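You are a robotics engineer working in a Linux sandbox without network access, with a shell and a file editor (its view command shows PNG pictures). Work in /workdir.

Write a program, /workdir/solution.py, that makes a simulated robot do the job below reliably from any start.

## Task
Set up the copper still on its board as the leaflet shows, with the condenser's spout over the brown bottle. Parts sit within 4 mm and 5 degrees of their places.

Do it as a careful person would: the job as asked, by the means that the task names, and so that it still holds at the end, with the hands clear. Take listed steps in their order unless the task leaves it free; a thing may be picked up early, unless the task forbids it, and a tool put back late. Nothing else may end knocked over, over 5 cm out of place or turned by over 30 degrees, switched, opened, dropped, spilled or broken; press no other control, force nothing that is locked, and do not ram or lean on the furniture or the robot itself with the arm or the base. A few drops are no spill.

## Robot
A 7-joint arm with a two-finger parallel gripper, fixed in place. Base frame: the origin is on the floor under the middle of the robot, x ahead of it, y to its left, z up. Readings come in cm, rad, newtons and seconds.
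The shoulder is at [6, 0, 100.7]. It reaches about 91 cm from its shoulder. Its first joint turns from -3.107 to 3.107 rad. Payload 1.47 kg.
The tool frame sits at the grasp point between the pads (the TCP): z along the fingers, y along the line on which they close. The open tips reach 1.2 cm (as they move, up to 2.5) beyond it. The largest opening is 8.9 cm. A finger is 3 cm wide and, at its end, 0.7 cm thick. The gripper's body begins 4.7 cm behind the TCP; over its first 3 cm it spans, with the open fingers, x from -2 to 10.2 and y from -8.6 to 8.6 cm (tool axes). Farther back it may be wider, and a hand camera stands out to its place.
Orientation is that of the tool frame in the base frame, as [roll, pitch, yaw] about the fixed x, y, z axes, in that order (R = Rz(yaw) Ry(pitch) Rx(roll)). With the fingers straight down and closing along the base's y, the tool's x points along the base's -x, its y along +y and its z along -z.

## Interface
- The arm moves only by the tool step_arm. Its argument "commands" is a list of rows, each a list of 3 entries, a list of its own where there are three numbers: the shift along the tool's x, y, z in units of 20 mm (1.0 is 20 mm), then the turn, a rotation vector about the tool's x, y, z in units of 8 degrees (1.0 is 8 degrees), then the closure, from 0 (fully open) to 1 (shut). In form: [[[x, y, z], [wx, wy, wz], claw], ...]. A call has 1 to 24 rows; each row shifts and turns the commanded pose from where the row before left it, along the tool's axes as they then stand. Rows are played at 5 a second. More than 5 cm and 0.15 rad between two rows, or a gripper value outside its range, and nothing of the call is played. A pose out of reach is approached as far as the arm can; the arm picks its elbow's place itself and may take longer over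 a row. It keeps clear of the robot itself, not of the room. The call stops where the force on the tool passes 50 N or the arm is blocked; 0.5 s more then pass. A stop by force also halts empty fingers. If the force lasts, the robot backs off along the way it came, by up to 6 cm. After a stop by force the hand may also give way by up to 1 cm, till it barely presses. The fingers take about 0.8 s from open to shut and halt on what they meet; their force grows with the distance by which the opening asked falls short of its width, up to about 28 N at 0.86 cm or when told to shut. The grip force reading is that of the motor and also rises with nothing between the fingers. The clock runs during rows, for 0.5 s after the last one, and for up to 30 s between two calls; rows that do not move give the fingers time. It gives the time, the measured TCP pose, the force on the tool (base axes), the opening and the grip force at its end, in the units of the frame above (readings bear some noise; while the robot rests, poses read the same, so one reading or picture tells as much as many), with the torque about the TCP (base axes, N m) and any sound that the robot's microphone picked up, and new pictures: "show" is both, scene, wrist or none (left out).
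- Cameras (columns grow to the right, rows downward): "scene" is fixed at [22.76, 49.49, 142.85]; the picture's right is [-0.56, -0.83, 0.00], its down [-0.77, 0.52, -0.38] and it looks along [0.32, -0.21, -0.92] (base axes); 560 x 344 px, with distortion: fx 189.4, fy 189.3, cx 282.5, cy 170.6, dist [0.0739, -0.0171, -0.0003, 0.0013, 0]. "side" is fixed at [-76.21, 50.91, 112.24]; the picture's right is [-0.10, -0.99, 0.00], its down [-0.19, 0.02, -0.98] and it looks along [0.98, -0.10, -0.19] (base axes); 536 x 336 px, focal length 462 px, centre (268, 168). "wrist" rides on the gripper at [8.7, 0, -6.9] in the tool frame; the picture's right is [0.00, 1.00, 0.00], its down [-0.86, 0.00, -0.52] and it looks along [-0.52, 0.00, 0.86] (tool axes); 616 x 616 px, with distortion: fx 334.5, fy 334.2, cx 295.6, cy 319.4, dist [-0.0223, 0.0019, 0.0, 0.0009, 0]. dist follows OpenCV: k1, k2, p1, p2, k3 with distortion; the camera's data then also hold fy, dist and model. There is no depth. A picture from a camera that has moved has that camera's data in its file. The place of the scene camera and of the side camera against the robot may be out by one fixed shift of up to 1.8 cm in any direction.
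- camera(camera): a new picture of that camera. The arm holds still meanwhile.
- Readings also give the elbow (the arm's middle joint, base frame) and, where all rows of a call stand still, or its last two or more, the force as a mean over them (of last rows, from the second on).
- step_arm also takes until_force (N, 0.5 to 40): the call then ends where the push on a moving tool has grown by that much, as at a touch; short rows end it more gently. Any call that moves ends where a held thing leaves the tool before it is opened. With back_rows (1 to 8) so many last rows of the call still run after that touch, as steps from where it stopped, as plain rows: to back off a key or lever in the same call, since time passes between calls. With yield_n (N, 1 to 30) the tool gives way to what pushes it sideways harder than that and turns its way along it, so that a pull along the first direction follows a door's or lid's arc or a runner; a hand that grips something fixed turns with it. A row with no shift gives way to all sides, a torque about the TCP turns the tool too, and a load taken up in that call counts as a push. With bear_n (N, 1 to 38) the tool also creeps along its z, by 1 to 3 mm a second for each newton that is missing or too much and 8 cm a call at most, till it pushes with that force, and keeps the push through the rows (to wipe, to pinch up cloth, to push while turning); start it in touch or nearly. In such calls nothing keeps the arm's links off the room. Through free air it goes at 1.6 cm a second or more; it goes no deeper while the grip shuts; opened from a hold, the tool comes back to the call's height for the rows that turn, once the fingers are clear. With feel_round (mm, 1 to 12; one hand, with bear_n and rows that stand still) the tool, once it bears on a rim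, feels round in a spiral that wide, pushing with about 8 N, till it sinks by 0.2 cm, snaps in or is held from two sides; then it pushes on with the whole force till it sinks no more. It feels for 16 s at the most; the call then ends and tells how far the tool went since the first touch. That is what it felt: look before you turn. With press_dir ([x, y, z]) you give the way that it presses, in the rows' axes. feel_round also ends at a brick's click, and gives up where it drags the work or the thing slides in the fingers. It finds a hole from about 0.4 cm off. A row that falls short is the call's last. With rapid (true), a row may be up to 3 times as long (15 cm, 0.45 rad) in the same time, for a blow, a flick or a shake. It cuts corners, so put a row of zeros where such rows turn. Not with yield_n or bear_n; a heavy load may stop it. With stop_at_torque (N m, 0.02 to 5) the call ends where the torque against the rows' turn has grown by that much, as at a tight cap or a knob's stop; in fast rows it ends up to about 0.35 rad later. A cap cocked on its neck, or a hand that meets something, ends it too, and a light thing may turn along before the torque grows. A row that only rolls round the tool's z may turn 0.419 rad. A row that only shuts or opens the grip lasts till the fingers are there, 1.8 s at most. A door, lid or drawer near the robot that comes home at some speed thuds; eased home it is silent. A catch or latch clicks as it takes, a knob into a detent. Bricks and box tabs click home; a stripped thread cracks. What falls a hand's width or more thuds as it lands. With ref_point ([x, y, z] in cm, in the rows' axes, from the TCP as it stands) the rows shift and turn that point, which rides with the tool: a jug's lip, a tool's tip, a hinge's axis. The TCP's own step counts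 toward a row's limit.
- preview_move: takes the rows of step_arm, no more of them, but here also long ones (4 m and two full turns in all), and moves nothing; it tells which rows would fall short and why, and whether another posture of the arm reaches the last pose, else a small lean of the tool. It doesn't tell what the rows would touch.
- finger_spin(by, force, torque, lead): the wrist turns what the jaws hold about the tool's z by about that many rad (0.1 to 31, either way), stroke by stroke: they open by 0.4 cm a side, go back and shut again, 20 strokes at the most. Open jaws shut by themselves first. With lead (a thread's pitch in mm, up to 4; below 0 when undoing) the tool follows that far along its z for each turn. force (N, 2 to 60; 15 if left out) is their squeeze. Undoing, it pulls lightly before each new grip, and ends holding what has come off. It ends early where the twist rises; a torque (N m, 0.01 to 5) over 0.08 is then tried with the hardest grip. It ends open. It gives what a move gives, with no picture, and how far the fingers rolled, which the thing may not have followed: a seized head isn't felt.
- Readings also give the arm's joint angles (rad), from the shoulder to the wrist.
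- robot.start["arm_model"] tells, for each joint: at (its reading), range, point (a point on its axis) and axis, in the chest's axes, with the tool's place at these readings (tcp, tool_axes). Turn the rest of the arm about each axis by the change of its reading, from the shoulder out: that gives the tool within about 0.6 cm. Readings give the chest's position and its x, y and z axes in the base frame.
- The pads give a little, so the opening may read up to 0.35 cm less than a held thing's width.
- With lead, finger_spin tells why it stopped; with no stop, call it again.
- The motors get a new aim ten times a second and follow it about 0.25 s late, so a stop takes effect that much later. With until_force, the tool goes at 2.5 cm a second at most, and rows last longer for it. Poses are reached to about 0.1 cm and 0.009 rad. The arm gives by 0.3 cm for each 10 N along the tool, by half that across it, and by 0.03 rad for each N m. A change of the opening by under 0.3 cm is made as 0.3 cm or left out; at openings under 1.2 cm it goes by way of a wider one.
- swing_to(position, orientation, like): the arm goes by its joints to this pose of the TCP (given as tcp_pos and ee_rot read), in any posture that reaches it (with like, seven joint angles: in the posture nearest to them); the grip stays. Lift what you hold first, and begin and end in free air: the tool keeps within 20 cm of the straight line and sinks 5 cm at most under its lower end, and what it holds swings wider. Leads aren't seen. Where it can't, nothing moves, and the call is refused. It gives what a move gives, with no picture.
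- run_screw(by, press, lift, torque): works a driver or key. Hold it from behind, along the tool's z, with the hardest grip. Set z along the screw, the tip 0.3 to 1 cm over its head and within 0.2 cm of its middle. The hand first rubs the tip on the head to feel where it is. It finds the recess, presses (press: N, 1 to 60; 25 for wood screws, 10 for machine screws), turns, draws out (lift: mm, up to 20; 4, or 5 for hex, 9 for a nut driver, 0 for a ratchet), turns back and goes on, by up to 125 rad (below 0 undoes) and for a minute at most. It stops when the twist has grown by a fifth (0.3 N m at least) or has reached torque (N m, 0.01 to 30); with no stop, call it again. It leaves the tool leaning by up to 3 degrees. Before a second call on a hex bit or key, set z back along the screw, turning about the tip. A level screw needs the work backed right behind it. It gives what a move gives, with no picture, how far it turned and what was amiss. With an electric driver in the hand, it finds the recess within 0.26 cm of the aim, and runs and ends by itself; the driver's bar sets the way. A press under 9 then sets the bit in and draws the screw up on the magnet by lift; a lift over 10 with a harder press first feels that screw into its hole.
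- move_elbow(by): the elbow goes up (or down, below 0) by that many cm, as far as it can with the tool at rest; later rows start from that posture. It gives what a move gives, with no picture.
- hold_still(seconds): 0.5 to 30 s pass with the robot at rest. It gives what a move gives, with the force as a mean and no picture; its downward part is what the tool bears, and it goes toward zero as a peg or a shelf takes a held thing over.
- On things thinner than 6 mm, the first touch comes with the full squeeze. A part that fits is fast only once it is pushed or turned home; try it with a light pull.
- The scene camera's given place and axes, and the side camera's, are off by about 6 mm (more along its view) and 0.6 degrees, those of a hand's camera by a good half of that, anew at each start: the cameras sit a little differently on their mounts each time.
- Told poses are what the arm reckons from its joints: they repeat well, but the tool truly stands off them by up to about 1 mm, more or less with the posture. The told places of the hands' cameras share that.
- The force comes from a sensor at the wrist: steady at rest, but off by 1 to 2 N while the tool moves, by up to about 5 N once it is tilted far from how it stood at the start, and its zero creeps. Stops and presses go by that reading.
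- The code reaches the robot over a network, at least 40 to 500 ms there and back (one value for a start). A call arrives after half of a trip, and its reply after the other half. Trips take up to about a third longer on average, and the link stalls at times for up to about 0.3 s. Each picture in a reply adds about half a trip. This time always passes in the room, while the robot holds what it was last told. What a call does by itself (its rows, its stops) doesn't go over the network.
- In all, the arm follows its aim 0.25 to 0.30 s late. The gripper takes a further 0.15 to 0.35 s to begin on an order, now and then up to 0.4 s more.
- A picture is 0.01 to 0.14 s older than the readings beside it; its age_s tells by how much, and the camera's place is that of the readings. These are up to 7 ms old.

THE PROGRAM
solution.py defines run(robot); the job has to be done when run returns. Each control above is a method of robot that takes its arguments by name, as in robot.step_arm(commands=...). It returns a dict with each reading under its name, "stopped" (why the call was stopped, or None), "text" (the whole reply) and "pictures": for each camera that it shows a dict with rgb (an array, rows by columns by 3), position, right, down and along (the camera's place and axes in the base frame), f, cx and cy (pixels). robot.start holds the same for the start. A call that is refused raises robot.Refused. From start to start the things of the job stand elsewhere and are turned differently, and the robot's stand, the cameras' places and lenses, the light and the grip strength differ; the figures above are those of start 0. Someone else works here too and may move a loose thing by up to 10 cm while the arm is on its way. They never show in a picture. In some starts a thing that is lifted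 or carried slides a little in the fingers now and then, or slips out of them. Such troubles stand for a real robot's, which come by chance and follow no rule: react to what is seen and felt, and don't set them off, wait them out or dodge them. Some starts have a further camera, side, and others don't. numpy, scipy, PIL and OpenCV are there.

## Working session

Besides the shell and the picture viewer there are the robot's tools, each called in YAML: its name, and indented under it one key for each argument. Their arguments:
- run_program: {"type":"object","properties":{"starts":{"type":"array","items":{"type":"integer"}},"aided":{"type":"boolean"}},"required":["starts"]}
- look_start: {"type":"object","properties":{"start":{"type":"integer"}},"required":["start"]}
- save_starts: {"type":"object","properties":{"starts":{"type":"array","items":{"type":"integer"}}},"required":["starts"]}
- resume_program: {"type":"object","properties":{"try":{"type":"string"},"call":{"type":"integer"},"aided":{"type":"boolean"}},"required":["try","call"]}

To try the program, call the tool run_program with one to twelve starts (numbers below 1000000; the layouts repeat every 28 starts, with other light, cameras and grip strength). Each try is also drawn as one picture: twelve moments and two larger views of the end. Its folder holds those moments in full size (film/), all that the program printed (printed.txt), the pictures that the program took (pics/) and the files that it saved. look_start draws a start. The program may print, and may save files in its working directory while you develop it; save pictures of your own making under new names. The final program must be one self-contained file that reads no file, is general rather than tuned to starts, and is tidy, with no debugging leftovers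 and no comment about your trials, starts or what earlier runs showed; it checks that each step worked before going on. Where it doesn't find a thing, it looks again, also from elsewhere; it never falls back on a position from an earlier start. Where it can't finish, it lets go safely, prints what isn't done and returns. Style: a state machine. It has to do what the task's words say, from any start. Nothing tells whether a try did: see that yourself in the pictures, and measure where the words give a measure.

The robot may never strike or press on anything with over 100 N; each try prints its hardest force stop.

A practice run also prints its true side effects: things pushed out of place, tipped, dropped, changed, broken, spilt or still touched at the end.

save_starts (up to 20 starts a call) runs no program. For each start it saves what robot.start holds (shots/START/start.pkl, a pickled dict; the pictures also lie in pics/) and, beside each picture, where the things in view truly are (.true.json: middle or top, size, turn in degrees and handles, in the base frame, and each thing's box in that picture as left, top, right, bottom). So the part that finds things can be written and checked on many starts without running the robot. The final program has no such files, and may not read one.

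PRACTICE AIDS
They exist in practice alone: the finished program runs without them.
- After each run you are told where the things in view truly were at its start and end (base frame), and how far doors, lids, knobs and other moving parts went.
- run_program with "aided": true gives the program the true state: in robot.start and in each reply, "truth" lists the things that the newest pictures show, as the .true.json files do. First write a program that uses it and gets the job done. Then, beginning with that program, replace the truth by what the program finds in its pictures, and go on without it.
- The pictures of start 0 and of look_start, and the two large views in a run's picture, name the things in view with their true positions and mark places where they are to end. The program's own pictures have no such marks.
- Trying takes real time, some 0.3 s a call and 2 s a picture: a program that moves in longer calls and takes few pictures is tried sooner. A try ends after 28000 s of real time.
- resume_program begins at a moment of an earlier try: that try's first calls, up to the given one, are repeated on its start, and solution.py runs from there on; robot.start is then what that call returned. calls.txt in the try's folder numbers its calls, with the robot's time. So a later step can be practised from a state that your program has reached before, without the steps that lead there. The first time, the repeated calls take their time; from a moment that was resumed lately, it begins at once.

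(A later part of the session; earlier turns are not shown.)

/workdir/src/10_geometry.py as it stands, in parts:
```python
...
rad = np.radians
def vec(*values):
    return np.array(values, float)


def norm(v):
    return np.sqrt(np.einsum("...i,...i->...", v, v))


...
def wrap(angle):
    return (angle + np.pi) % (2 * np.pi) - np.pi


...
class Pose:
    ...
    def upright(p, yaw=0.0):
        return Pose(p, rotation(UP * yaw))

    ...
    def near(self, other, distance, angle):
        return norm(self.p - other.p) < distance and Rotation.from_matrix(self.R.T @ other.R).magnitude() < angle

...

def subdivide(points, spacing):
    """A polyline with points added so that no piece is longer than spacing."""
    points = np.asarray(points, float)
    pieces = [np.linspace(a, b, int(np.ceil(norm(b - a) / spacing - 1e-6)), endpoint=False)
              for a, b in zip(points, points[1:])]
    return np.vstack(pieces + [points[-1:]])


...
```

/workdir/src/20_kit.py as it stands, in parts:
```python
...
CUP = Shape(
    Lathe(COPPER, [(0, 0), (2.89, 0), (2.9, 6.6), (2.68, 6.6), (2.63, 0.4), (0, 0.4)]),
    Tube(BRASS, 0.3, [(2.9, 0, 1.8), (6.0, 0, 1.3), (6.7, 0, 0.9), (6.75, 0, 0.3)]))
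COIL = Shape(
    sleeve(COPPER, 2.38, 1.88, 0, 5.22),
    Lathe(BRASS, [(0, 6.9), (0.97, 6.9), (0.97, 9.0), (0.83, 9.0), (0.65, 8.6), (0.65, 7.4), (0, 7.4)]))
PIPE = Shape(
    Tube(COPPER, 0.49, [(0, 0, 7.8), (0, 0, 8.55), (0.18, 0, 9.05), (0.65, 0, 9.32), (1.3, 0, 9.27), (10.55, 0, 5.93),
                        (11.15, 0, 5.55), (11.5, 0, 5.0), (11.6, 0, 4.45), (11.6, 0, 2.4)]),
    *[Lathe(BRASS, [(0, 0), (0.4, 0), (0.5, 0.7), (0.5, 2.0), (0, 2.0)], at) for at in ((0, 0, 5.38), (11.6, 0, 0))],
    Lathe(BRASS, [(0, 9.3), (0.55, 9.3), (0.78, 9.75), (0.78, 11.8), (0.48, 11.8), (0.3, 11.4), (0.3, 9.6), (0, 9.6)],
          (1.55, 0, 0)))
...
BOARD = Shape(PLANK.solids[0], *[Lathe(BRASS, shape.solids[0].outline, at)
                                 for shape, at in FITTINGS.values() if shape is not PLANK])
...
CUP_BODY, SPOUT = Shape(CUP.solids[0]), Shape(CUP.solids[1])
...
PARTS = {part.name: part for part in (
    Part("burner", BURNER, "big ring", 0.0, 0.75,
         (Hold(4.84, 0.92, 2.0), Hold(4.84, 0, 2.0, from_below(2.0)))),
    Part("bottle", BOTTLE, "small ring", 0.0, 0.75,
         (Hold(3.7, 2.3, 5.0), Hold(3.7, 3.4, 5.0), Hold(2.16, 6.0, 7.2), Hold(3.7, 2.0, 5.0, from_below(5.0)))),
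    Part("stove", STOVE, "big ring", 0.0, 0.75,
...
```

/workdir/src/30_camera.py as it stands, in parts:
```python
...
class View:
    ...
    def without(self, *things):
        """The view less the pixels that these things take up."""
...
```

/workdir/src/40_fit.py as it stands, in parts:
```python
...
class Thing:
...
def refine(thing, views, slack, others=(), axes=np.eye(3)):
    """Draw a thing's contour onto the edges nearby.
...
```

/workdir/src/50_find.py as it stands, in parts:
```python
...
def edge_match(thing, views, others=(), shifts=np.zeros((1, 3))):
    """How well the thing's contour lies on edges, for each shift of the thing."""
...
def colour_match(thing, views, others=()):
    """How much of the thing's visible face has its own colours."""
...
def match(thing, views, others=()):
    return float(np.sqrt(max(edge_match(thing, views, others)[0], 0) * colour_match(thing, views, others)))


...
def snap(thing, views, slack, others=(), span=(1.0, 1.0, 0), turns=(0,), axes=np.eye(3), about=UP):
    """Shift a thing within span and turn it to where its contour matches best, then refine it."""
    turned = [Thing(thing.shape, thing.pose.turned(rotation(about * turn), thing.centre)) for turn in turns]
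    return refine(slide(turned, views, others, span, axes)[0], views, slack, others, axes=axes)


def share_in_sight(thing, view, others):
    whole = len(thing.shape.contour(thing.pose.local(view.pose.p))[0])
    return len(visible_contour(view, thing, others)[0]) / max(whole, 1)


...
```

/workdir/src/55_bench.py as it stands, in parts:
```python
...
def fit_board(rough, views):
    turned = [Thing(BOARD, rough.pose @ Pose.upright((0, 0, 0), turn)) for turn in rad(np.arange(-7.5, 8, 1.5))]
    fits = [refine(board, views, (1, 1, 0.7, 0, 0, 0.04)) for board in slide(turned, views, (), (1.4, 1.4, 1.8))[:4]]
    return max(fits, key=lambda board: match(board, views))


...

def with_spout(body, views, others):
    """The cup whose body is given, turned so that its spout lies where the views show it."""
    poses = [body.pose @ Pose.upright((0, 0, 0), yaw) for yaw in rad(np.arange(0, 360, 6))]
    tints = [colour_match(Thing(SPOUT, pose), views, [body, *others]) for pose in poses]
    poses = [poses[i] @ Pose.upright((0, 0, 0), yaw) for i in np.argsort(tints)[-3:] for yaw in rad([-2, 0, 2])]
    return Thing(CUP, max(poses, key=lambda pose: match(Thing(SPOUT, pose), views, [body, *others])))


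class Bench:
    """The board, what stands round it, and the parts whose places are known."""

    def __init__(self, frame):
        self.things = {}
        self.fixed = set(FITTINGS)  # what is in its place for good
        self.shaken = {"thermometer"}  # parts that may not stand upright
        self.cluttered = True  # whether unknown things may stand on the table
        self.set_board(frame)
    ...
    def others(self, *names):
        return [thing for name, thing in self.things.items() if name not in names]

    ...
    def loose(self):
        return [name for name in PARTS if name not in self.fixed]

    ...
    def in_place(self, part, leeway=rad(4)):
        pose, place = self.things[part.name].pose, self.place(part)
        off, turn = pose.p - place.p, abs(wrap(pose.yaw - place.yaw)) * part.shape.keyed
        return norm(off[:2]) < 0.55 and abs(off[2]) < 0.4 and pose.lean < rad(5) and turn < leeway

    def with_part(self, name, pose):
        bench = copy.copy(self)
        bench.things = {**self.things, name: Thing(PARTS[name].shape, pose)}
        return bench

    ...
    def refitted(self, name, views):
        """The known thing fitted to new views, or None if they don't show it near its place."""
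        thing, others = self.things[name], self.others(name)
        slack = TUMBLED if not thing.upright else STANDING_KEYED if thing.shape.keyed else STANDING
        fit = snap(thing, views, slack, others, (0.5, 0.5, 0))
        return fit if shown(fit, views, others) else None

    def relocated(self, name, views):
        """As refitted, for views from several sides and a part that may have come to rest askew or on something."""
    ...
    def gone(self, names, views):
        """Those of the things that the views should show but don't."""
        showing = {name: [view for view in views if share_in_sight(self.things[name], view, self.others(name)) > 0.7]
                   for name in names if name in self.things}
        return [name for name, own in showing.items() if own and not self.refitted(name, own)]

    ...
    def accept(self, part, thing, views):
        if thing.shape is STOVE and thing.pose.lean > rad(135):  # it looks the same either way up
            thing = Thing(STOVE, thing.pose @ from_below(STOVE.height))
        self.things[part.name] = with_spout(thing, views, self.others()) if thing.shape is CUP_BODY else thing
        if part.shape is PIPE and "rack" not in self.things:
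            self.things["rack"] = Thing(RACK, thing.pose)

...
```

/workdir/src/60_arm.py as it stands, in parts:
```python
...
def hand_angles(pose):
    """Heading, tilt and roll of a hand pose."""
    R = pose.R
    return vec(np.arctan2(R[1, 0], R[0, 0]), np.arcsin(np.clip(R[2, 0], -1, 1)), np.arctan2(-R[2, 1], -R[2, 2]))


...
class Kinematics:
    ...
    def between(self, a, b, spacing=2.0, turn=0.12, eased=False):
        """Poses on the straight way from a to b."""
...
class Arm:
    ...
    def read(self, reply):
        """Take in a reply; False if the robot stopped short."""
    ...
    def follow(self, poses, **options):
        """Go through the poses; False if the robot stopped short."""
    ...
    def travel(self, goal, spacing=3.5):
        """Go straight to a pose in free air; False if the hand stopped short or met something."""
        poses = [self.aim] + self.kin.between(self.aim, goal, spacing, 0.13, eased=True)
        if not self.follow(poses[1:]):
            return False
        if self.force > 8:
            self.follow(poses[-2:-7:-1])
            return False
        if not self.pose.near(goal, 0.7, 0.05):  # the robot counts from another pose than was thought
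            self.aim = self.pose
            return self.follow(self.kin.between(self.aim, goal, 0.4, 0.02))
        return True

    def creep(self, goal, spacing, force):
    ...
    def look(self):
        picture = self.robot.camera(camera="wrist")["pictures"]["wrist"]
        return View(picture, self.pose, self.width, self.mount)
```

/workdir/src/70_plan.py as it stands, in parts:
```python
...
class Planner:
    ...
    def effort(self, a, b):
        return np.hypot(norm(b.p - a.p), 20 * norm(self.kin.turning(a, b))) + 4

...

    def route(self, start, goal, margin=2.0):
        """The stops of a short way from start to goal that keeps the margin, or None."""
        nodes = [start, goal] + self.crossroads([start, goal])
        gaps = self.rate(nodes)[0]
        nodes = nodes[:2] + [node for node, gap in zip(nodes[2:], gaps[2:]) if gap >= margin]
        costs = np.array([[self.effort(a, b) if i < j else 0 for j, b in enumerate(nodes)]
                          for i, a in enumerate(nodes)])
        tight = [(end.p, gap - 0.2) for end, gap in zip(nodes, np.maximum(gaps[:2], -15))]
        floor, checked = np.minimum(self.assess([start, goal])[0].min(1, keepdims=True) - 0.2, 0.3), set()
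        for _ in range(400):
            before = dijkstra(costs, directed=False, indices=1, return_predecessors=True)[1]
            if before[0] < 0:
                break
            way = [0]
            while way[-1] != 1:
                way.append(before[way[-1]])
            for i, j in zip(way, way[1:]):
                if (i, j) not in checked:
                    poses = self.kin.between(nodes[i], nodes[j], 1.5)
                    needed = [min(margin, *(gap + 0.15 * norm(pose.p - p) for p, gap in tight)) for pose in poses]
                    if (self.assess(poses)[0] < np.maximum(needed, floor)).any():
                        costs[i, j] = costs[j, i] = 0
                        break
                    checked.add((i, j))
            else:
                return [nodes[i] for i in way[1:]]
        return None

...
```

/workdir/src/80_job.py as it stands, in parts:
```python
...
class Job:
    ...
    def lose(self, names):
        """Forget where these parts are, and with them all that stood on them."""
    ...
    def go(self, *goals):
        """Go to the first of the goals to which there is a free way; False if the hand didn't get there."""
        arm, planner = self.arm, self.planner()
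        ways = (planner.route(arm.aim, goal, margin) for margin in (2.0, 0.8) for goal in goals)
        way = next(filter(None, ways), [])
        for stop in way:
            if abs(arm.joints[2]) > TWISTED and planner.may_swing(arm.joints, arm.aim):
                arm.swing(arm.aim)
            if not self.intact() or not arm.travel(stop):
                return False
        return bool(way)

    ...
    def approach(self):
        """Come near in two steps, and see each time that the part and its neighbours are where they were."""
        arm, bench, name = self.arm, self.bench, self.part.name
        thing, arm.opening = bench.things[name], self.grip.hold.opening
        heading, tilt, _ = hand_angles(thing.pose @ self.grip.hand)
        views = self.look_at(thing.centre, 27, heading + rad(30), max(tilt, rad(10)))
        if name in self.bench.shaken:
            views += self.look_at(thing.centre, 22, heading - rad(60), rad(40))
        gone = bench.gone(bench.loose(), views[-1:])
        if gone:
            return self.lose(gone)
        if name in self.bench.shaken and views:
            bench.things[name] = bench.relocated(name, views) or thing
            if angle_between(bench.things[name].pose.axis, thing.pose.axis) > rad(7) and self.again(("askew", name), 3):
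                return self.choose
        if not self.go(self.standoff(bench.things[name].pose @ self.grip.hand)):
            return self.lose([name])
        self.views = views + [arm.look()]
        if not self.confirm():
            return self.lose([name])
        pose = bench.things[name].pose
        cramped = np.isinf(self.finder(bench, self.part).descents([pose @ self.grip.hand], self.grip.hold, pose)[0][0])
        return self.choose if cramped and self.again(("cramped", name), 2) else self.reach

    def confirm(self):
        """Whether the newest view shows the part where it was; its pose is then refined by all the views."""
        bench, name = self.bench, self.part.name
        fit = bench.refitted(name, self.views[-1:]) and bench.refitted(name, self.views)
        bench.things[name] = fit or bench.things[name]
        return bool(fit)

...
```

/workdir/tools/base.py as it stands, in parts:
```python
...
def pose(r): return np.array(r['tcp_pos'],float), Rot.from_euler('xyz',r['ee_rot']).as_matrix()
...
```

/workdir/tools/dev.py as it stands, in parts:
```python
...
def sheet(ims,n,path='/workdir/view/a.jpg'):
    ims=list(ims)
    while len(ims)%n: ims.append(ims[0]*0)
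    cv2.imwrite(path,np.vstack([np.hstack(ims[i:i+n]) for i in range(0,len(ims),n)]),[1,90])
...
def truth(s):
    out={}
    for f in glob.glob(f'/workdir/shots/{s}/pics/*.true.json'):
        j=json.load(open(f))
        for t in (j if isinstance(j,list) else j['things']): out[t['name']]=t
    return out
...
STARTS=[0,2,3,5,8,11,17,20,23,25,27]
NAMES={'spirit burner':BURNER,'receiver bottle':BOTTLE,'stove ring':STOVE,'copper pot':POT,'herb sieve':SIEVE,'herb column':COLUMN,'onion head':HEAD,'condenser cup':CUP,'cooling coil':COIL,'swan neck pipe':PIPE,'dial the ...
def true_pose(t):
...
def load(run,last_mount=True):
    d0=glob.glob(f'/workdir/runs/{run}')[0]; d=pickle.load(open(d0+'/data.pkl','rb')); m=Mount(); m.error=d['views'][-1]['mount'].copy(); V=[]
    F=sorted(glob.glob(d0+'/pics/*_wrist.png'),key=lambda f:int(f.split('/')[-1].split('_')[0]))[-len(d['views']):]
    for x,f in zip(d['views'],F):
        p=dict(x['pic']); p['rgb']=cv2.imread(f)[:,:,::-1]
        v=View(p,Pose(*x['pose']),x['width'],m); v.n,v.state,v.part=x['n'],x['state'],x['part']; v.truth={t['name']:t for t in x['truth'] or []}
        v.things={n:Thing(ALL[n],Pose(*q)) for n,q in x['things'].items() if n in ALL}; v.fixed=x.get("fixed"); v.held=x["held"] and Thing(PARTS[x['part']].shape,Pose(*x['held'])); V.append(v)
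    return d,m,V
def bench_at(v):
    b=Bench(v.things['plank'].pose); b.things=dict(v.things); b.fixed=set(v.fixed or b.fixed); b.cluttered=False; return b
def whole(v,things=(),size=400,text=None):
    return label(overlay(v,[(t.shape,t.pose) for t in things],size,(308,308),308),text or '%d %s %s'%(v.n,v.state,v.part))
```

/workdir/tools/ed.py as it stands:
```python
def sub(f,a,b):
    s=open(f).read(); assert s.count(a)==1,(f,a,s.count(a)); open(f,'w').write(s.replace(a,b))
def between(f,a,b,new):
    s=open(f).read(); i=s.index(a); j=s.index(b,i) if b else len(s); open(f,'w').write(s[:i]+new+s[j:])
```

View /workdir/runs/024_start18/film.png

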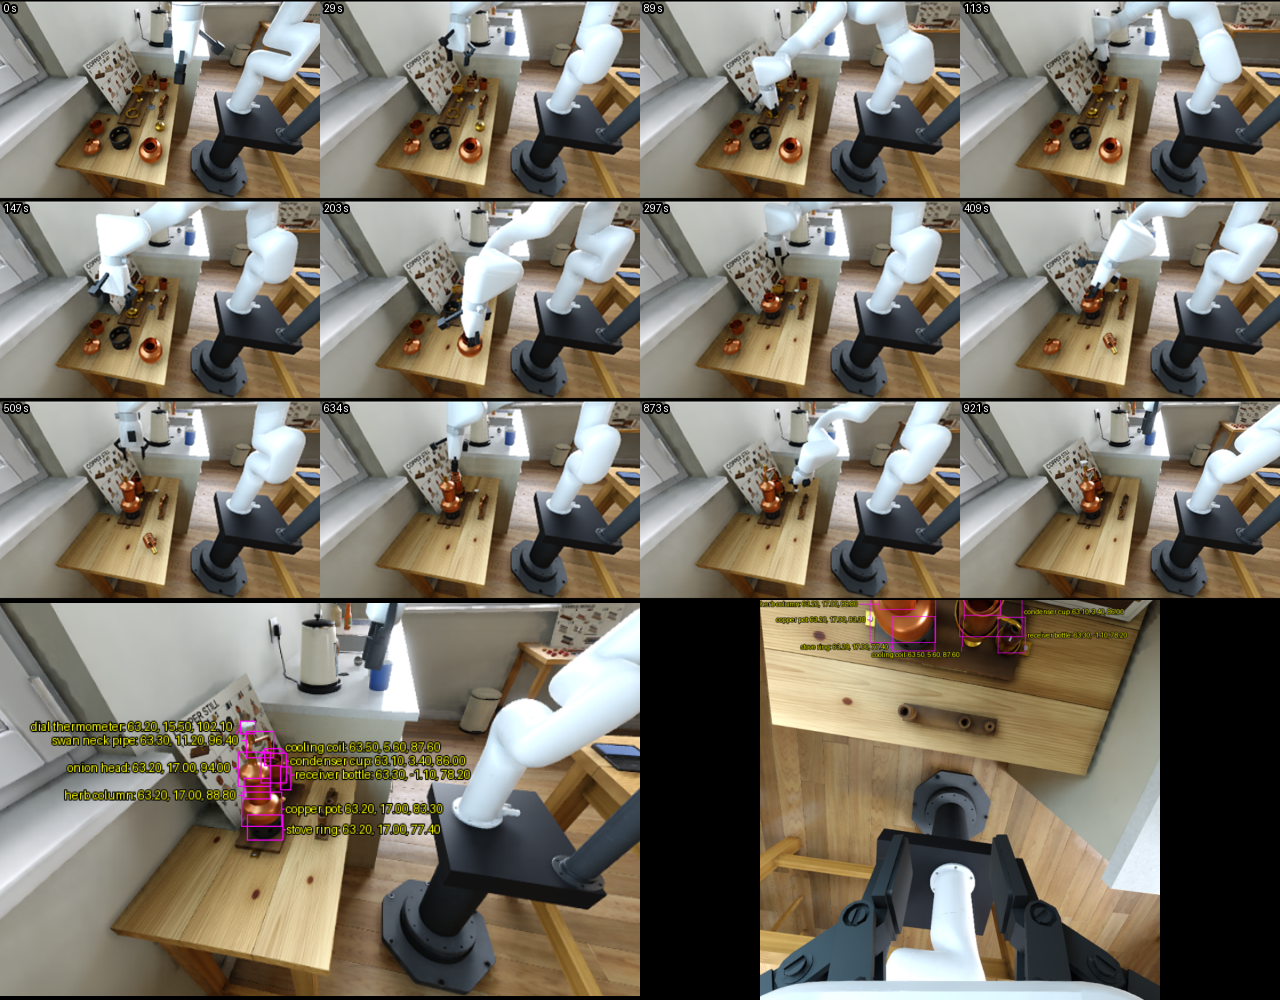

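```bash
cd /workdir; cat > /tmp/d13.py <<'EOF'
exec(open('/workdir/tools/dev.py').read())
d=pickle.load(open('/workdir/runs/024_start18/data.pkl','rb'))
for c in d['calls']:
    if 255<c['n']<330:
        P,A=Pose(*c['pose']),Pose(*c['aim'])
        print(c['n'],c['state'],c['name'][:5],c['rows'],c['until'],'off',P.p-A.p,'rot',np.degrees(Rotation.from_matrix(P.R@A.R.T).as_rotvec()),'F %.1f'%norm(vec(*c['force'])),'STOP' if c['stopped'] else '', 'j3 %.2f'%c['joints'][2], P.p)
EOF
python /tmp/d13.py | head -56; sed -n 14,60p runs/024_start18/log.txt | cut -c1-170
```

```text
257 carry step_ 4 None off [ 0.01  0.09 -0.04] rot [0.02 0.01 0.18] F 0.9  j3 -0.13 [57.35  4.57 90.98]
259 seat step_ 4 None off [-0.01 -0.04  0.01] rot [-0.05  0.03  0.17] F 0.8  j3 -0.12 [63.17  5.42 91.03]
260 seat step_ 3 None off [ 0.   -0.03  0.02] rot [-0.05  0.03  0.17] F 1.1  j3 -0.12 [63.18  5.43 90.24]
261 seat step_ 1 7.0 off [ 0.01 -0.07  0.01] rot [-0.05  0.03  0.17] F 1.0  j3 -0.12 [63.19  5.39 90.11]
262 seat step_ 24 7.0 off [0.06 0.03 0.65] rot [0.07 0.06 0.24] F 0.5 STOP j3 -0.11 [63.24  5.49 88.07]
263 release step_ 1 None off [0. 0. 0.] rot [0. 0. 0.] F 0.4  j3 -0.11 [63.24  5.49 88.07]
264 release step_ 6 None off [ 0.   -0.   -0.05] rot [ 0.   -0.   -0.17] F 0.7  j3 -0.12 [62.47  4.82 93.93]
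266 check step_ 17 None off [-0.03 -0.04  0.  ] rot [ 0.23 -0.25  0.  ] F 0.6  j3 -0.34 [ 63.18   3.46 101.45]
268 check swing 0 None off [-0.02 -0.    0.01] rot [0.12 0.15 0.06] F 0.6  j3 -0.01 [ 63.19   3.5  101.46]
269 check step_ 13 None off [-0.02  0.    0.01] rot [-0.02 -0.08 -0.17] F 0.6  j3 -0.09 [55.42  2.97 99.34]
271 check step_ 13 None off [-0.04  0.03 -0.02] rot [0.17 0.16 0.2 ] F 0.9  j3 -0.20 [ 63.18   3.39 101.43]
273 approach step_ 16 None off [-0.01 -0.08  0.04] rot [-0.1  -0.17 -0.11] F 0.8  j3 0.34 [41.02 36.45 91.65]
275 approach swing 0 None off [-0.02 -0.01 -0.05] rot [-0.06 -0.06 -0.11] F 0.7  j3 0.13 [41.01 36.52 91.56]
276 approach step_ 12 None off [-0.    0.02 -0.03] rot [-0.03 -0.18  0.16] F 0.8  j3 -0.10 [48.98 40.94 86.64]
278 approach step_ 9 None off [ 0.01 -0.03  0.03] rot [ 0.12 -0.14 -0.12] F 1.6  j3 -0.13 [43.08 40.36 79.9 ]
280 reach step_ 4 None off [0.03 0.01 0.06] rot [-0.11  0.11 -0.06] F 1.0  j3 -0.14 [43.   40.06 80.65]
281 reach step_ 16 4.0 off [-0.01  0.    0.  ] rot [-0.15  0.17 -0.04] F 1.5  j3 -0.17 [46.11 36.5  76.92]
283 grasp step_ 1 None off [-0.02  0.04  0.03] rot [-0.11  0.11 -0.06] F 1.3  j3 -0.17 [46.1  36.54 76.95]
284 grasp step_ 1 None off [0.   0.02 0.05] rot [-0.21  0.05 -0.06] F 2.0  j3 -0.17 [46.12 36.52 76.97]
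285 lift step_ 3 20 off [-0.04  0.04 -0.06] rot [-0.11  0.11  0.05] F 0.9  j3 -0.17 [46.08 36.54 77.66]
286 put_down step_ 5 None off [ 0.   -0.02 -0.03] rot [-0.02  0.18  0.05] F 1.2  j3 -0.17 [46.12 36.48 86.67]
287 put_down step_ 16 None off [-0.02 -0.03 -0.04] rot [0.09 0.04 0.21] F 0.9  j3 0.19 [50.09 30.5  83.65]
289 put_down step_ 3 None off [-0.    0.03 -0.02] rot [-0.25 -0.17  0.1 ] F 1.2  j3 0.19 [50.3  30.55 83.36]
290 put_down step_ 22 4.0 off [0.09 0.08 1.03] rot [-0.25 -0.17  0.22] F 0.9 STOP j3 0.19 [50.39 30.6  81.91]
291 release step_ 1 None off [0. 0. 0.] rot [0. 0. 0.] F 0.7  j3 0.19 [50.39 30.6  81.91]
292 release step_ 7 None off [-0.01 -0.09 -0.02] rot [-0. -0. -0.] F 0.7  j3 0.18 [53.84 29.28 86.64]
294 approach step_ 14 None off [-0.02 -0.18 -0.03] rot [ 0.26  0.11 -0.54] F 0.7  j3 0.26 [46.13 28.04 95.35]
296 approach step_ 7 None off [-0.04 -0.11 -0.02] rot [ 0.25  0.06 -0.36] F 0.9  j3 0.28 [47.43 30.6  88.35]
298 reach step_ 3 None off [-0.04 -0.11 -0.03] rot [ 0.2   0.04 -0.25] F 0.5  j3 0.28 [47.74 30.52 88.34]
299 reach step_ 16 4.0 off [-0.04 -0.06  0.04] rot [ 0.2   0.04 -0.25] F 0.4  j3 0.24 [48.72 30.92 82.5 ]
301 grasp step_ 1 None off [-0.05 -0.06  0.05] rot [ 0.2   0.04 -0.25] F 0.6  j3 0.24 [48.71 30.92 82.51]
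302 grasp step_ 1 None off [-0.04 -0.06  0.06] rot [ 0.2   0.04 -0.25] F 0.6  j3 0.24 [48.72 30.92 82.52]
303 lift step_ 3 20 off [-0.1  -0.12 -0.04] rot [ 0.2   0.04 -0.25] F 1.1  j3 0.25 [48.66 30.86 83.22]
304 carry step_ 13 None off [-0.06 -0.22 -0.22] rot [ 0.2  0.2 -0.2] F 1.3  j3 0.00 [ 58.66   0.46 104.54]
305 carry step_ 4 None off [-0.08 -0.23 -0.21] rot [ 0.24  0.09 -0.2 ] F 0.9  j3 0.01 [ 59.29   0.68 100.61]
307 carry step_ 4 None off [-0.09 -0.16 -0.16] rot [ 0.22  0.14 -0.14] F 1.3  j3 0.06 [ 57.24   6.39 100.66]
309 seat step_ 4 None off [-0.07 -0.19 -0.2 ] rot [ 0.3   0.11 -0.19] F 1.1  j3 0.05 [ 62.98   5.25 100.62]
310 seat step_ 3 None off [-0.09 -0.24 -0.21] rot [ 0.3   0.11 -0.19] F 0.8  j3 0.05 [62.96  5.2  99.81]
311 seat step_ 20 7.0 off [-0.09 -0.2  -0.21] rot [ 0.3   0.11 -0.19] F 1.0  j3 0.05 [62.96  5.24 97.42]
312 seat step_ 24 7.0 off [-0.05 -0.19 -0.32] rot [ 0.3   0.11 -0.19] F 1.0  j3 0.05 [63.    5.25 94.45]
313 seat step_ 1 None off [-0.06 -0.15 -0.29] rot [0. 0. 0.] F 0.7  j3 0.05 [62.94  5.1  94.16]
315 seat step_ 3 20 off [-0.05 -0.17 -0.27] rot [0. 0. 0.] F 1.1  j3 0.05 [62.95  5.08 94.78]
316 seat step_ 6 None off [-0.07 -0.19 -0.27] rot [ 0.3   0.11 -0.19] F 0.9  j3 0.05 [63.13  5.25 99.05]
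317 seat step_ 14 7.0 off [-0.03 -0.16 -0.28] rot [ 0.3   0.11 -0.19] F 1.1  j3 0.05 [63.17  5.28 97.36]
318 seat step_ 24 7.0 off [-0.02 -0.18 -0.4 ] rot [ 0.3   0.11 -0.19] F 1.0  j3 0.05 [63.18  5.26 94.37]
319 seat step_ 1 None off [-0.02 -0.11 -0.39] rot [0. 0. 0.] F 0.7  j3 0.05 [63.16  5.15 93.98]
320 seat step_ 3 20 off [-0.05 -0.11 -0.31] rot [0. 0. 0.] F 1.3  j3 0.05 [63.13  5.15 94.66]
321 seat step_ 6 None off [ 0.04 -0.19 -0.32] rot [ 0.3   0.11 -0.19] F 1.5  j3 0.05 [62.94  5.25 99.  ]
322 seat step_ 14 7.0 off [-0.03 -0.18 -0.42] rot [ 0.3   0.11 -0.19] F 1.0  j3 0.05 [62.87  5.26 97.22]
323 seat step_ 1 None off [-0.01 -0.14 -0.34] rot [ 0.02 -0.05  0.  ] F 1.2  j3 0.05 [62.86  5.12 96.88]
324 seat step_ 3 20 off [-0.04 -0.22 -0.33] rot [ 0.02 -0.05  0.  ] F 1.1  j3 0.05 [62.83  5.04 97.49]
325 seat step_ 4 None off [ 0.02 -0.19 -0.27] rot [ 0.32  0.05 -0.07] F 1.2  j3 0.05 [63.07  5.4  99.05]
326 seat step_ 14 7.0 off [ 0.04 -0.21 -0.33] rot [ 0.28  0.16 -0.19] F 1.2  j3 0.05 [63.09  5.38 97.31]
327 seat step_ 1 None off [ 0.03 -0.11 -0.39] rot [0. 0. 0.] F 1.0  j3 0.05 [63.12  5.27 96.92]
328 seat step_ 3 20 off [ 0.04 -0.17 -0.3 ] rot [0. 0. 0.] F 1.3  j3 0.05 [63.13  5.21 97.61]
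329 seat step_ 4 None off [ 0.05 -0.18 -0.32] rot [ 0.28  0.16 -0.19] F 1.2  j3 0.05 [63.1   5.11 99.  ]
  41    88s seat      cpu  0.4 -> release off [-0.01  0.02  0.07]
  43    92s release   cpu  0.0 -> check 
  44    92s check     cpu  0.1 -> choose burner lean 0 err [-0.07  0.01 -0.06] tilt 0 yaw 67 at [0.11 7.37 1.6 ]
  44    92s choose    cpu  0.0 -> choose 
  44    92s choose    cpu  0.2 -> approach bottle h0 t0 hand [60.  0. -0.]
  49   100s approach  cpu  1.2 -> reach bottle lean 0 err [-0.03 -0.01 -0.06] tilt 0 yaw -39 at [ -3.39 -31.54   0.  ]
  52   106s reach     cpu  0.3 -> grasp bottle lean 0 err [-0.03  0.   -0.06] tilt 0 yaw -39 at [ -3.39 -31.53   0.  ]
  54   109s grasp     cpu  0.0 -> lift w 3.69
  55   110s lift      cpu  0.0 -> carry 
  61   118s carry     cpu  1.2 -> align 
  61   118s align     cpu  0.5 -> seat bottle lean 0 err [ 0.05  0.01 -0.07] tilt 0 yaw -39 | small ring lean 0 
    #64 step_arm until 7.0 off [ 0.05 -0.04  0.95] F [-0.6 -0.3  0.1] w 3.69 foot 1.95 | stopped in row 17: touch; the commanded pose now lies on the row's line, as far a
    #68 step_arm until 7.0 off [-0.05 -0.    1.04] F [-0.7 -0.5  0.1] w 3.69 foot 2.04 | stopped in row 11: touch; the commanded pose now lies on the row's line, as far a
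    #71 step_arm until 7.0 off [0.08 0.04 0.61] F [ 0.2 -0.4  0.7] w 3.69 foot 1.61 | stopped in row 16: touch; the commanded pose now lies on the row's line, as far alon
  71   138s seat      cpu  0.7 -> release off [-0.07  0.04  0.01]
  73   142s release   cpu  0.0 -> check 
  74   142s check     cpu  0.2 -> choose bottle lean 0 err [-0.02  0.04 -0.06] tilt 0 yaw -39 at [  0.1 -10.7   1.6]
  74   142s choose    cpu  0.0 -> choose 
  74   142s choose    cpu  0.4 -> approach stove h0 t10 hand [50. 10. -0.]
  79   150s approach  cpu  1.2 -> reach stove lean 0 err [-0.08  0.04 -0.06] tilt 0 yaw 95 at [-0.14 23.2   0.  ]
  82   156s reach     cpu  0.2 -> grasp stove lean 0 err [-0.07  0.03 -0.06] tilt 0 yaw 95 at [-0.13 23.19  0.  ]
  84   158s grasp     cpu  0.0 -> lift w 8.48
  85   159s lift      cpu  0.0 -> carry 
  92   170s carry     cpu  1.0 -> align 
  92   170s align     cpu  0.5 -> seat stove lean 0 err [-0.    0.03 -0.11] tilt 0 yaw 95 | big ring lean 0 
    #97 step_arm until 7.0 off [0.03 0.01 0.59] F [-0.5 -0.5  0.5] w 8.48 foot 1.59 | stopped in row 22: touch; the commanded pose now lies on the row's line, as far alon
  97   182s seat      cpu  0.4 -> release off [ 0.03  0.01 -0.01]
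  99   185s release   cpu  0.0 -> check 
 100   185s check     cpu  0.2 -> choose stove lean 0 err [-0.09 -0.01 -0.06] tilt 0 yaw 95 at [-0.01  7.35  1.6 ]
 100   185s choose    cpu  0.0 -> choose 
 100   185s choose    cpu  0.4 -> approach pot h0 t10 hand [30. 10. -0.]
 104   191s approach  cpu  1.1 -> reach pot lean 0 err [-0.08 -0.07 -0.06] tilt 0 yaw -38 at [-14.83  26.65   0.  ]
 107   197s reach     cpu  0.3 -> grasp pot lean 0 err [-0.06 -0.07 -0.06] tilt 0 yaw -38 at [-14.81  26.64   0.  ]
 109   200s grasp     cpu  0.0 -> lift w 5.60
 110   201s lift      cpu  0.0 -> carry 
 115   208s carry     cpu  0.8 -> align 
 115   208s align     cpu  0.6 -> seat pot lean 0 err [-0.13  0.04 -0.03] tilt 0 yaw -39 | stove lean 0 err [-0.13 -0.04 -0.06] tilt 0 yaw 95
    #118 step_arm until 7.0 off [0.01 0.01 0.59] F [ 0.3 -0.1  0.1] w 5.6 foot 6.39 | stopped in row 21: touch; the commanded pose now lies on the row's line, as far alon
 118   217s seat      cpu  0.3 -> release off [ 0.01  0.01 -0.01]
 120   220s release   cpu  0.0 -> check 
 121   220s check     cpu  0.2 -> choose pot lean 0 err [-0.09 -0.08 -0.06] tilt 0 yaw -39 at [-0.11  7.28  6.4 ]
 121   220s choose    cpu  0.0 -> choose 
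 121   220s choose    cpu  0.1 -> approach sieve h0 t10 hand [ 0. 10. -0.]
 123   223s approach  cpu  0.5 -> look_again sieve lean 0 err [-0.12 -0.09 -0.06] tilt 0 yaw -116 at [-8.47 -1.01  0.  ] missing ['coil']
    #130 swing [ 0.09 -0.32 -0.33] -> [-0.22 -0.31 -0.02]
 132   240s look_again cpu  1.8 -> identify 
    #135 swing [ 0.16  0.59 -0.45] -> [-0.16  0.56 -0.02]
```

```bash
cd /workdir; cat > /tmp/d14.py <<'EOF'
exec(open('/workdir/tools/dev.py').read())
d=pickle.load(open('/workdir/runs/024_start18/data.pkl','rb'))
for x in d['views']:
    if x['n']<125:
        t={t['name']:t for t in x['truth'] or []}.get('cooling coil')
        print(x['n'],x['state'],x['part'],t and (t['centre'],t.get('tilt')), 'coil' in x['things'] and x['things']['coil'][0])
for c in d['calls']:
    if 44<c['n']<80: print(c['n'],c['state'],c['name'][:5],c['rows'],c['pose'][0],np.degrees(hand_angles(Pose(*c['pose']))),'F',c['force'],c['extra'][:1] if c['stopped'] else '')
EOF
python /tmp/d14.py | cut -c1-160; grep -n -i -E "thud|sound" runs/024_start18/calls.txt runs/024_start18/log.txt | head
```

```text
3 find_board None ([60.8, -13.0, 77.5], 0) False
5 find_board None ([60.8, -13.0, 77.5], 0) False
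7 find_board None ([60.8, -13.0, 77.5], 0) False
9 survey None ([60.8, -13.0, 77.5], 0) False
12 survey None ([60.8, -13.0, 77.5], 0) False
15 survey None ([60.8, -13.0, 77.5], 0) False
17 survey None ([60.8, -13.0, 77.5], 0) False
19 survey None ([60.8, -13.0, 77.5], 0) False
21 survey None ([60.8, -13.0, 77.5], 0) False
23 survey None ([60.8, -13.0, 77.5], 0) False
25 approach burner ([60.8, -13.0, 77.5], 0) [ 60.67 -12.95  72.94]
27 approach burner ([60.8, -13.0, 77.5], 0) [ 60.67 -12.95  72.94]
30 reach burner ([60.8, -13.0, 77.5], 0) [ 60.67 -12.95  72.94]
35 carry burner ([60.8, -13.0, 77.5], 0) [ 60.67 -12.95  72.94]
37 carry burner ([60.8, -13.0, 77.5], 0) [ 60.67 -12.95  72.94]
44 check burner ([60.8, -13.0, 77.5], 0) [ 60.67 -12.95  72.94]
47 approach bottle ([60.8, -13.0, 77.5], 0) [ 60.67 -12.95  72.94]
49 approach bottle ([66.5, -16.3, 77.5], 0) [ 60.67 -12.95  72.94]
52 reach bottle ([66.5, -16.3, 77.5], 0) [ 60.67 -12.95  72.94]
59 carry bottle ([67.2, -10.3, 75.5], 90) [ 60.67 -12.95  72.94]
61 carry bottle ([67.2, -10.3, 75.5], 90) [ 60.67 -12.95  72.94]
65 seat bottle ([67.2, -10.3, 75.5], 90) [ 60.67 -12.95  72.94]
74 check bottle ([67.2, -10.3, 75.5], 90) [ 60.67 -12.95  72.94]
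77 approach stove ([67.2, -10.3, 75.5], 90) [ 60.67 -12.95  72.94]
79 approach stove ([67.2, -10.3, 75.5], 90) [ 60.67 -12.95  72.94]
82 reach stove ([67.2, -10.3, 75.5], 90) [ 60.67 -12.95  72.94]
88 carry stove ([67.2, -10.3, 75.5], 90) [ 60.67 -12.95  72.94]
92 carry stove ([67.2, -10.3, 75.5], 90) [ 60.67 -12.95  72.94]
100 check stove ([67.2, -10.3, 75.5], 90) [ 60.67 -12.95  72.94]
102 approach pot ([67.2, -10.3, 75.5], 90) [ 60.67 -12.95  72.94]
104 approach pot ([67.2, -10.3, 75.5], 90) [ 60.67 -12.95  72.94]
107 reach pot ([67.2, -10.3, 75.5], 90) [ 60.67 -12.95  72.94]
113 carry pot ([67.2, -10.3, 75.5], 90) [ 60.67 -12.95  72.94]
115 carry pot ([67.2, -10.3, 75.5], 90) [ 60.67 -12.95  72.94]
121 check pot ([67.2, -10.3, 75.5], 90) [ 60.67 -12.95  72.94]
123 approach sieve ([67.2, -10.3, 75.5], 90) [ 60.67 -12.95  72.94]
45 approach step_ 3 [63.24 16.99 86.79] [50.36 -0.    0.02] F [0.0, -0.3, -0.4] 
46 approach step_ 14 [ 59.83 -20.96  94.85] [90.18  0.17 -0.21] F [-0.2, -0.2, -0.3] 
48 approach step_ 7 [ 61.08 -19.71  83.08] [60.28  0.17 -0.03] F [0.1, 0.0, 0.3] 
50 reach step_ 3 [ 61.14 -19.73  83.02] [60.28  0.17 -0.03] F [-0.2, -0.1, -0.2] 
51 reach step_ 17 [ 59.92 -21.97  77.59] [60.28  0.17 -0.03] F [-0.3, -0.2, 0.0] 
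53 grasp step_ 1 [ 59.93 -21.97  77.61] [60.28  0.17 -0.03] F [-0.3, -0.3, 0.1] 
54 grasp step_ 1 [ 59.93 -21.96  77.62] [60.28  0.17 -0.03] F [-0.3, 0.0, 0.4] 
55 lift step_ 3 [ 59.95 -21.96  78.46] [60.28  0.17 -0.03] F [0.0, -0.2, -0.5] 
56 carry step_ 6 [ 66.86 -17.9   85.95] [60.39  0.23  0.03] F [0.0, -0.1, -0.5] 
57 carry step_ 6 [65.32 -6.94 85.94] [80.39  0.17 -0.21] F [0.1, 0.4, -0.9] 
58 carry step_ 4 [65.36 -6.98 81.9 ] [80.27  0.17 -0.15] F [-0.2, -0.1, -0.4] 
60 carry step_ 4 [59.43 -5.91 81.91] [80.39  0.17 -0.21] F [0.0, -0.3, -0.6] 
62 seat step_ 4 [63.41 -1.21 82.4 ] [80.39  0.17 -0.09] F [0.1, -0.4, -0.1] 
63 seat step_ 4 [63.43 -1.17 81.14] [80.27  0.23 -0.21] F [0.1, -0.2, -0.8] 
64 seat step_ 23 [63.4  -1.2  79.57] [80.27  0.23 -0.09] F [-0.6, -0.3, 0.1] ["stopped in row 17: the force on the tool changed by as much as was asked; the com
66 seat step_ 3 [63.41 -1.18 80.14] [80.27  0.23 -0.21] F [-0.3, -0.5, -0.5] 
67 seat step_ 3 [63.52 -1.15 80.43] [80.27  0.23 -0.21] F [0.0, -0.2, -0.7] 
68 seat step_ 17 [63.45 -1.16 79.66] [80.27  0.23 -0.09] F [-0.7, -0.5, 0.1] ["stopped in row 11: the force on the tool changed by as much as was asked; the com
69 seat step_ 3 [63.49 -1.16 80.26] [80.27  0.23 -0.21] F [-0.5, -0.2, -0.7] 
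70 seat step_ 3 [63.23 -1.1  80.5 ] [80.27  0.23 -0.09] F [0.1, -0.5, -0.4] 
71 seat step_ 17 [63.28 -1.12 79.23] [80.27  0.23 -0.09] F [0.2, -0.4, 0.7] ["stopped in row 16: the force on the tool changed by as much as was asked; the comm
72 release step_ 1 [63.28 -1.12 79.23] [80.27  0.23 -0.09] F [0.2, -0.4, 0.2] 
73 release step_ 6 [63.29 -1.11 85.28] [80.39 -0.    0.09] F [0.2, -0.5, 0.2] 
75 approach step_ 3 [63.28 -1.14 88.23] [80.27  0.    0.09] F [0.1, -0.2, -0.4] 
76 approach step_ 11 [62.19 29.11 93.52] [79.98 14.84 -0.02] F [-0.1, -0.4, -0.3] 
78 approach step_ 7 [62.22 32.   82.93] [49.96  9.8  -0.03] F [0.1, -0.3, -0.1] 
```

```bash
cd /workdir; cat > /tmp/d15.py <<'EOF'
exec(open('/workdir/tools/dev.py').read())
d,m,V=load('024_start18')
ims=[]
for v in V:
    if v.n in (47,49,52,59):
        b=bench_at(v); t=b.things['coil']
        print(v.n,'share %.2f'%share_in_sight(t,v,b.others('coil')),b.gone(b.loose(),[v]))
        ims.append(whole(v,[t],300))
sheet(ims,4)
EOF
OMP_NUM_THREADS=1 python /tmp/d15.py
cat > /tmp/d16.py <<'EOF'
exec(open('/workdir/tools/dev.py').read())
def spout_fit(cup,views,others,span=12):
    body=Thing(CUP_BODY,cup.pose)
    turns=rad(np.arange(-span,span+.1,1.0)); poses=[cup.pose@Pose.upright((0,0,0),t) for t in turns]
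    e=[edge_match(Thing(SPOUT,p),views,[body,*others])[0] for p in poses]; c=[colour_match(Thing(SPOUT,p),views,[body,*others]) for p in poses]
    e=np.array(e);c=np.array(c)
    return poses[np.argmax(e)],poses[np.argmax(np.maximum(e,0)*c)],e.max(),c.max()
for run in sorted(glob.glob('/workdir/runs/02[34]*')):
    d,m,V=load(run.split('/')[-1]); out=[]
    groups={}
    for v in V:
        if v.state=='check' and v.part in('cup',): groups.setdefault('cupcheck',[]).append(v)
        if v.state=='check' and v.part in('coil',): groups['coilcheck']=[v]
        if v.state=='carry' and v.part in('pipe',): groups.setdefault('pipecarry',[]).append(v.without(Thing(PIPE,v.tool@v.held.pose)))
        if v.state=='inspect': groups.setdefault('inspect',[]).append(v)
    for k,vs in groups.items():
        b=bench_at(vs[-1]); t=[v.truth['condenser cup'] for v in vs if 'condenser cup' in v.truth][-1]; cup=b.things['cup']
        err=lambda p:np.degrees(wrap(p.yaw-rad(t['yaw'])))
        fit=b.refitted('cup',vs) or cup; a,c,e,cm=spout_fit(fit,vs,b.others('cup'))
        out.append('%s %4.1f>%4.1f e%4.1f ec%4.1f (%.2f)'%(k[:5],err(cup.pose),err(fit.pose),err(a),err(c),e))
    print(run.split('/')[-1][4:],' | '.join(out))
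EOF
OMP_NUM_THREADS=1 python /tmp/d16.py
```

```text
47 share 1.00 []
49 share 1.00 ['coil']
52 share 0.64 []
59 share 0.29 []
start14 cupch -1.0>-0.9 e-0.9 ec-0.9 (0.32) | coilc -0.3>-0.5 e-1.5 ec-1.5 (0.27) | pipec -0.3>-0.2 e-2.2 ec-1.2 (0.29) | inspe -0.3>-0.2 e-0.2 ec-0.2 (0.37)
start10 cupch  1.0> 0.1 e 0.1 ec 0.1 (0.31) | coilc  0.1>-0.2 e-2.2 ec-2.2 (0.27) | pipec  0.1> 0.2 e 0.2 ec 0.2 (0.25) | inspe  0.1>-0.0 e-1.0 ec-0.0 (0.28)
start11 cupch  0.4> 0.5 e-0.5 ec-0.5 (0.24) | coilc  0.2>-0.3 e-1.3 ec-1.3 (0.25) | pipec  0.2>-0.1 e-1.1 ec-1.1 (0.22) | inspe  0.2> 0.2 e 3.2 ec 1.2 (0.32)
start15 cupch  0.1> 0.1 e 0.1 ec 0.1 (0.23) | coilc  0.3> 0.0 e-1.0 ec-1.0 (0.23) | pipec  0.3> 0.1 e 0.1 ec 0.1 (0.22) | inspe  0.3> 0.0 e-1.0 ec 0.0 (0.27)
start16 cupch  0.1> 0.1 e 0.1 ec 0.1 (0.26) | coilc  0.1>-0.3 e-0.3 ec-0.3 (0.25) | pipec  0.1> 0.2 e-0.8 ec 0.2 (0.28) | inspe  0.1> 0.1 e 0.1 ec 0.1 (0.32)
start17 cupch  0.8> 0.6 e 0.6 ec 0.6 (0.32) | coilc  0.6> 0.0 e 0.0 ec 0.0 (0.24) | pipec  0.6> 0.4 e-1.6 ec-0.6 (0.27) | inspe  0.6> 0.0 e 0.0 ec 0.0 (0.36)
start18 coilc  4.0> 3.4 e-0.6 ec-0.6 (0.21) | cupch  1.2> 0.0 e-1.0 ec 0.0 (0.24) | pipec  4.0> 4.0 e-1.0 ec-1.0 (0.28) | inspe  4.0> 0.4 e-0.6 ec-0.6 (0.35)
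start6 cupch -0.2>-0.2 e-0.2 ec-0.2 (0.27) | coilc -0.1>-0.6 e-1.6 ec-1.6 (0.25) | pipec -0.1>-0.5 e-1.5 ec-1.5 (0.26) | inspe -0.1>-0.6 e-0.6 ec-0.6 (0.30)
start8 cupch  5.0> 2.6 e 0.6 ec 0.6 (0.26) | coilc -0.4>-0.9 e-1.9 ec-1.9 (0.21) | pipec -0.4>-0.1 e-0.1 ec-0.1 (0.23) | inspe -0.4>-0.6 e-1.6 ec-0.6 (0.33)
```

View /workdir/view/a.jpg

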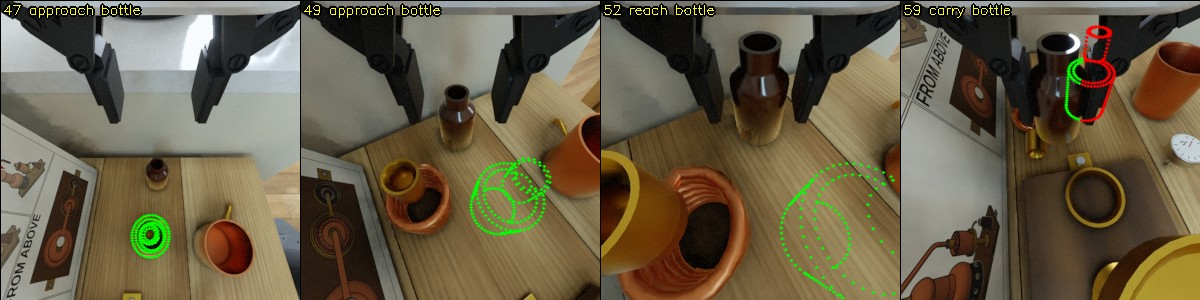

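```bash
cd /workdir; cat > /tmp/e2.py <<'EOF'
exec(open('/workdir/tools/ed.py').read())
# resync
sub('src/60_arm.py','''        if not self.pose.near(goal, 0.7, 0.05):  # the robot counts from another pose than was thought
            self.aim = self.pose
            return self.follow(self.kin.between(self.aim, goal, 0.4, 0.02))
        return True
''','''        self.aim = self.pose  # rows count from one another, so errors would add up
        return self.pose.near(goal, 0.4, 0.03) or self.follow(self.kin.between(self.aim, goal, 0.4, 0.02))
''')
# fly high
sub('src/70_plan.py','''    def route(self, start, goal, margin=2.0):
        """The stops of a short way from start to goal that keeps the margin, or None."""
''','''    def route(self, start, goal, margin, height):
        """The stops of a short way from start to goal that keeps the margin, or None.

        It goes sideways above that height where it can, since things on the table may be moved at any time."""
''')
sub('src/70_plan.py','''        costs = np.array([[self.effort(a, b) if i < j else 0 for j, b in enumerate(nodes)]
                          for i, a in enumerate(nodes)])
''','''        low = [(node(self.balls[:, :3])[:, 2] - self.balls[:, 3]).min() < height for node in nodes]
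        costs = np.zeros((len(nodes), len(nodes)))
        for (i, a), (j, b) in itertools.combinations(enumerate(nodes), 2):
            costs[i, j] = self.effort(a, b) + 3 * norm((b.p - a.p)[:2]) * (low[i] or low[j])
''')
sub('src/80_job.py','''planner.route(arm.aim, goal, margin) for margin in (2.0, 0.8) for goal in goals)''','''planner.route(arm.aim, goal, margin, self.bench.table + COIL.height + 2)
                for margin in (2.0, 0.8) for goal in goals)''')
# neighbours at the standoff
sub('src/80_job.py','''        self.views = views + [arm.look()]
        if not self.confirm():
            return self.lose([name])
''','''        self.views = views + [arm.look()]
        gone = bench.gone(bench.loose(), self.views[-1:])
        if gone or not self.confirm():
            return self.lose(gone or [name])
''')
# spout
between('src/55_bench.py','def with_spout(','class Bench:','''def spun(pose, degrees):
    return [pose @ Pose.upright((0, 0, 0), turn) for turn in rad(degrees)]


def with_spout(poses, views, others):
    """The cup at that one of the poses, which differ in their turn, at which its spout matches the views best."""
    others = [Thing(CUP_BODY, poses[0]), *others]
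    poses = sorted(poses, key=lambda pose: -colour_match(Thing(SPOUT, pose), views, others))[:20]
    return Thing(CUP, max(poses, key=lambda pose: match(Thing(SPOUT, pose), views, others)))


''')
sub('src/55_bench.py','''    turned = [Thing(BOARD, rough.pose @ Pose.upright((0, 0, 0), turn)) for turn in rad(np.arange(-7.5, 8, 1.5))]
''','''    turned = [Thing(BOARD, pose) for pose in spun(rough.pose, np.arange(-7.5, 8, 1.5))]
''')
sub('src/55_bench.py','''def spun(pose, degrees):
    return [pose @ Pose.upright((0, 0, 0), turn) for turn in rad(degrees)]


''','')
sub('src/10_geometry.py','''def subdivide(''','''def spun(pose, degrees):
    """The pose turned about its own axis by each of these angles."""
    return [pose @ Pose.upright((0, 0, 0), turn) for turn in rad(degrees)]


def subdivide(''')
sub('src/55_bench.py','''        fit = snap(thing, views, slack, others, (0.5, 0.5, 0))
        return fit if''','''        fit = snap(thing, views, slack, others, (0.5, 0.5, 0))
        if fit.shape is CUP:
            fit = refine(with_spout(spun(fit.pose, np.arange(-12, 13, 1.5)), views, others), views, slack, others)
        return fit if''')
sub('src/55_bench.py','''        self.things[part.name] = with_spout(thing, views, self.others()) if thing.shape is CUP_BODY else thing
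''','''        if thing.shape is CUP_BODY:
            thing = with_spout(spun(thing.pose, np.arange(0, 360, 3)), views, self.others())
        self.things[part.name] = thing
''')
sub('src/55_bench.py','''    def with_part(self''','''    def burden(self, name):
        """The part that stands on that one, or None."""
        return next((part.name for part in PARTS.values()
                     if part.base == name and part.name in self.things and self.in_place(part)), None)

    def with_part(self''')
EOF
python /tmp/e2.py; grep -n "def place" -A18 src/55_bench.py | head -5; grep -n "route(" -r src tools | grep -v "def "
```

```text
125:    def place(self, part):
126-        """Where the part belongs, given where its base stands."""
127-        base = self.things[part.base].pose
128-        if part.shape is PIPE:
129-            head, coil = (self.things[name].pose(UP * self.things[name].shape.height) for name in self.bases(part))
src/80_job.py:77:        ways = (planner.route(arm.aim, goal, margin, self.bench.table + COIL.height + 2)
```

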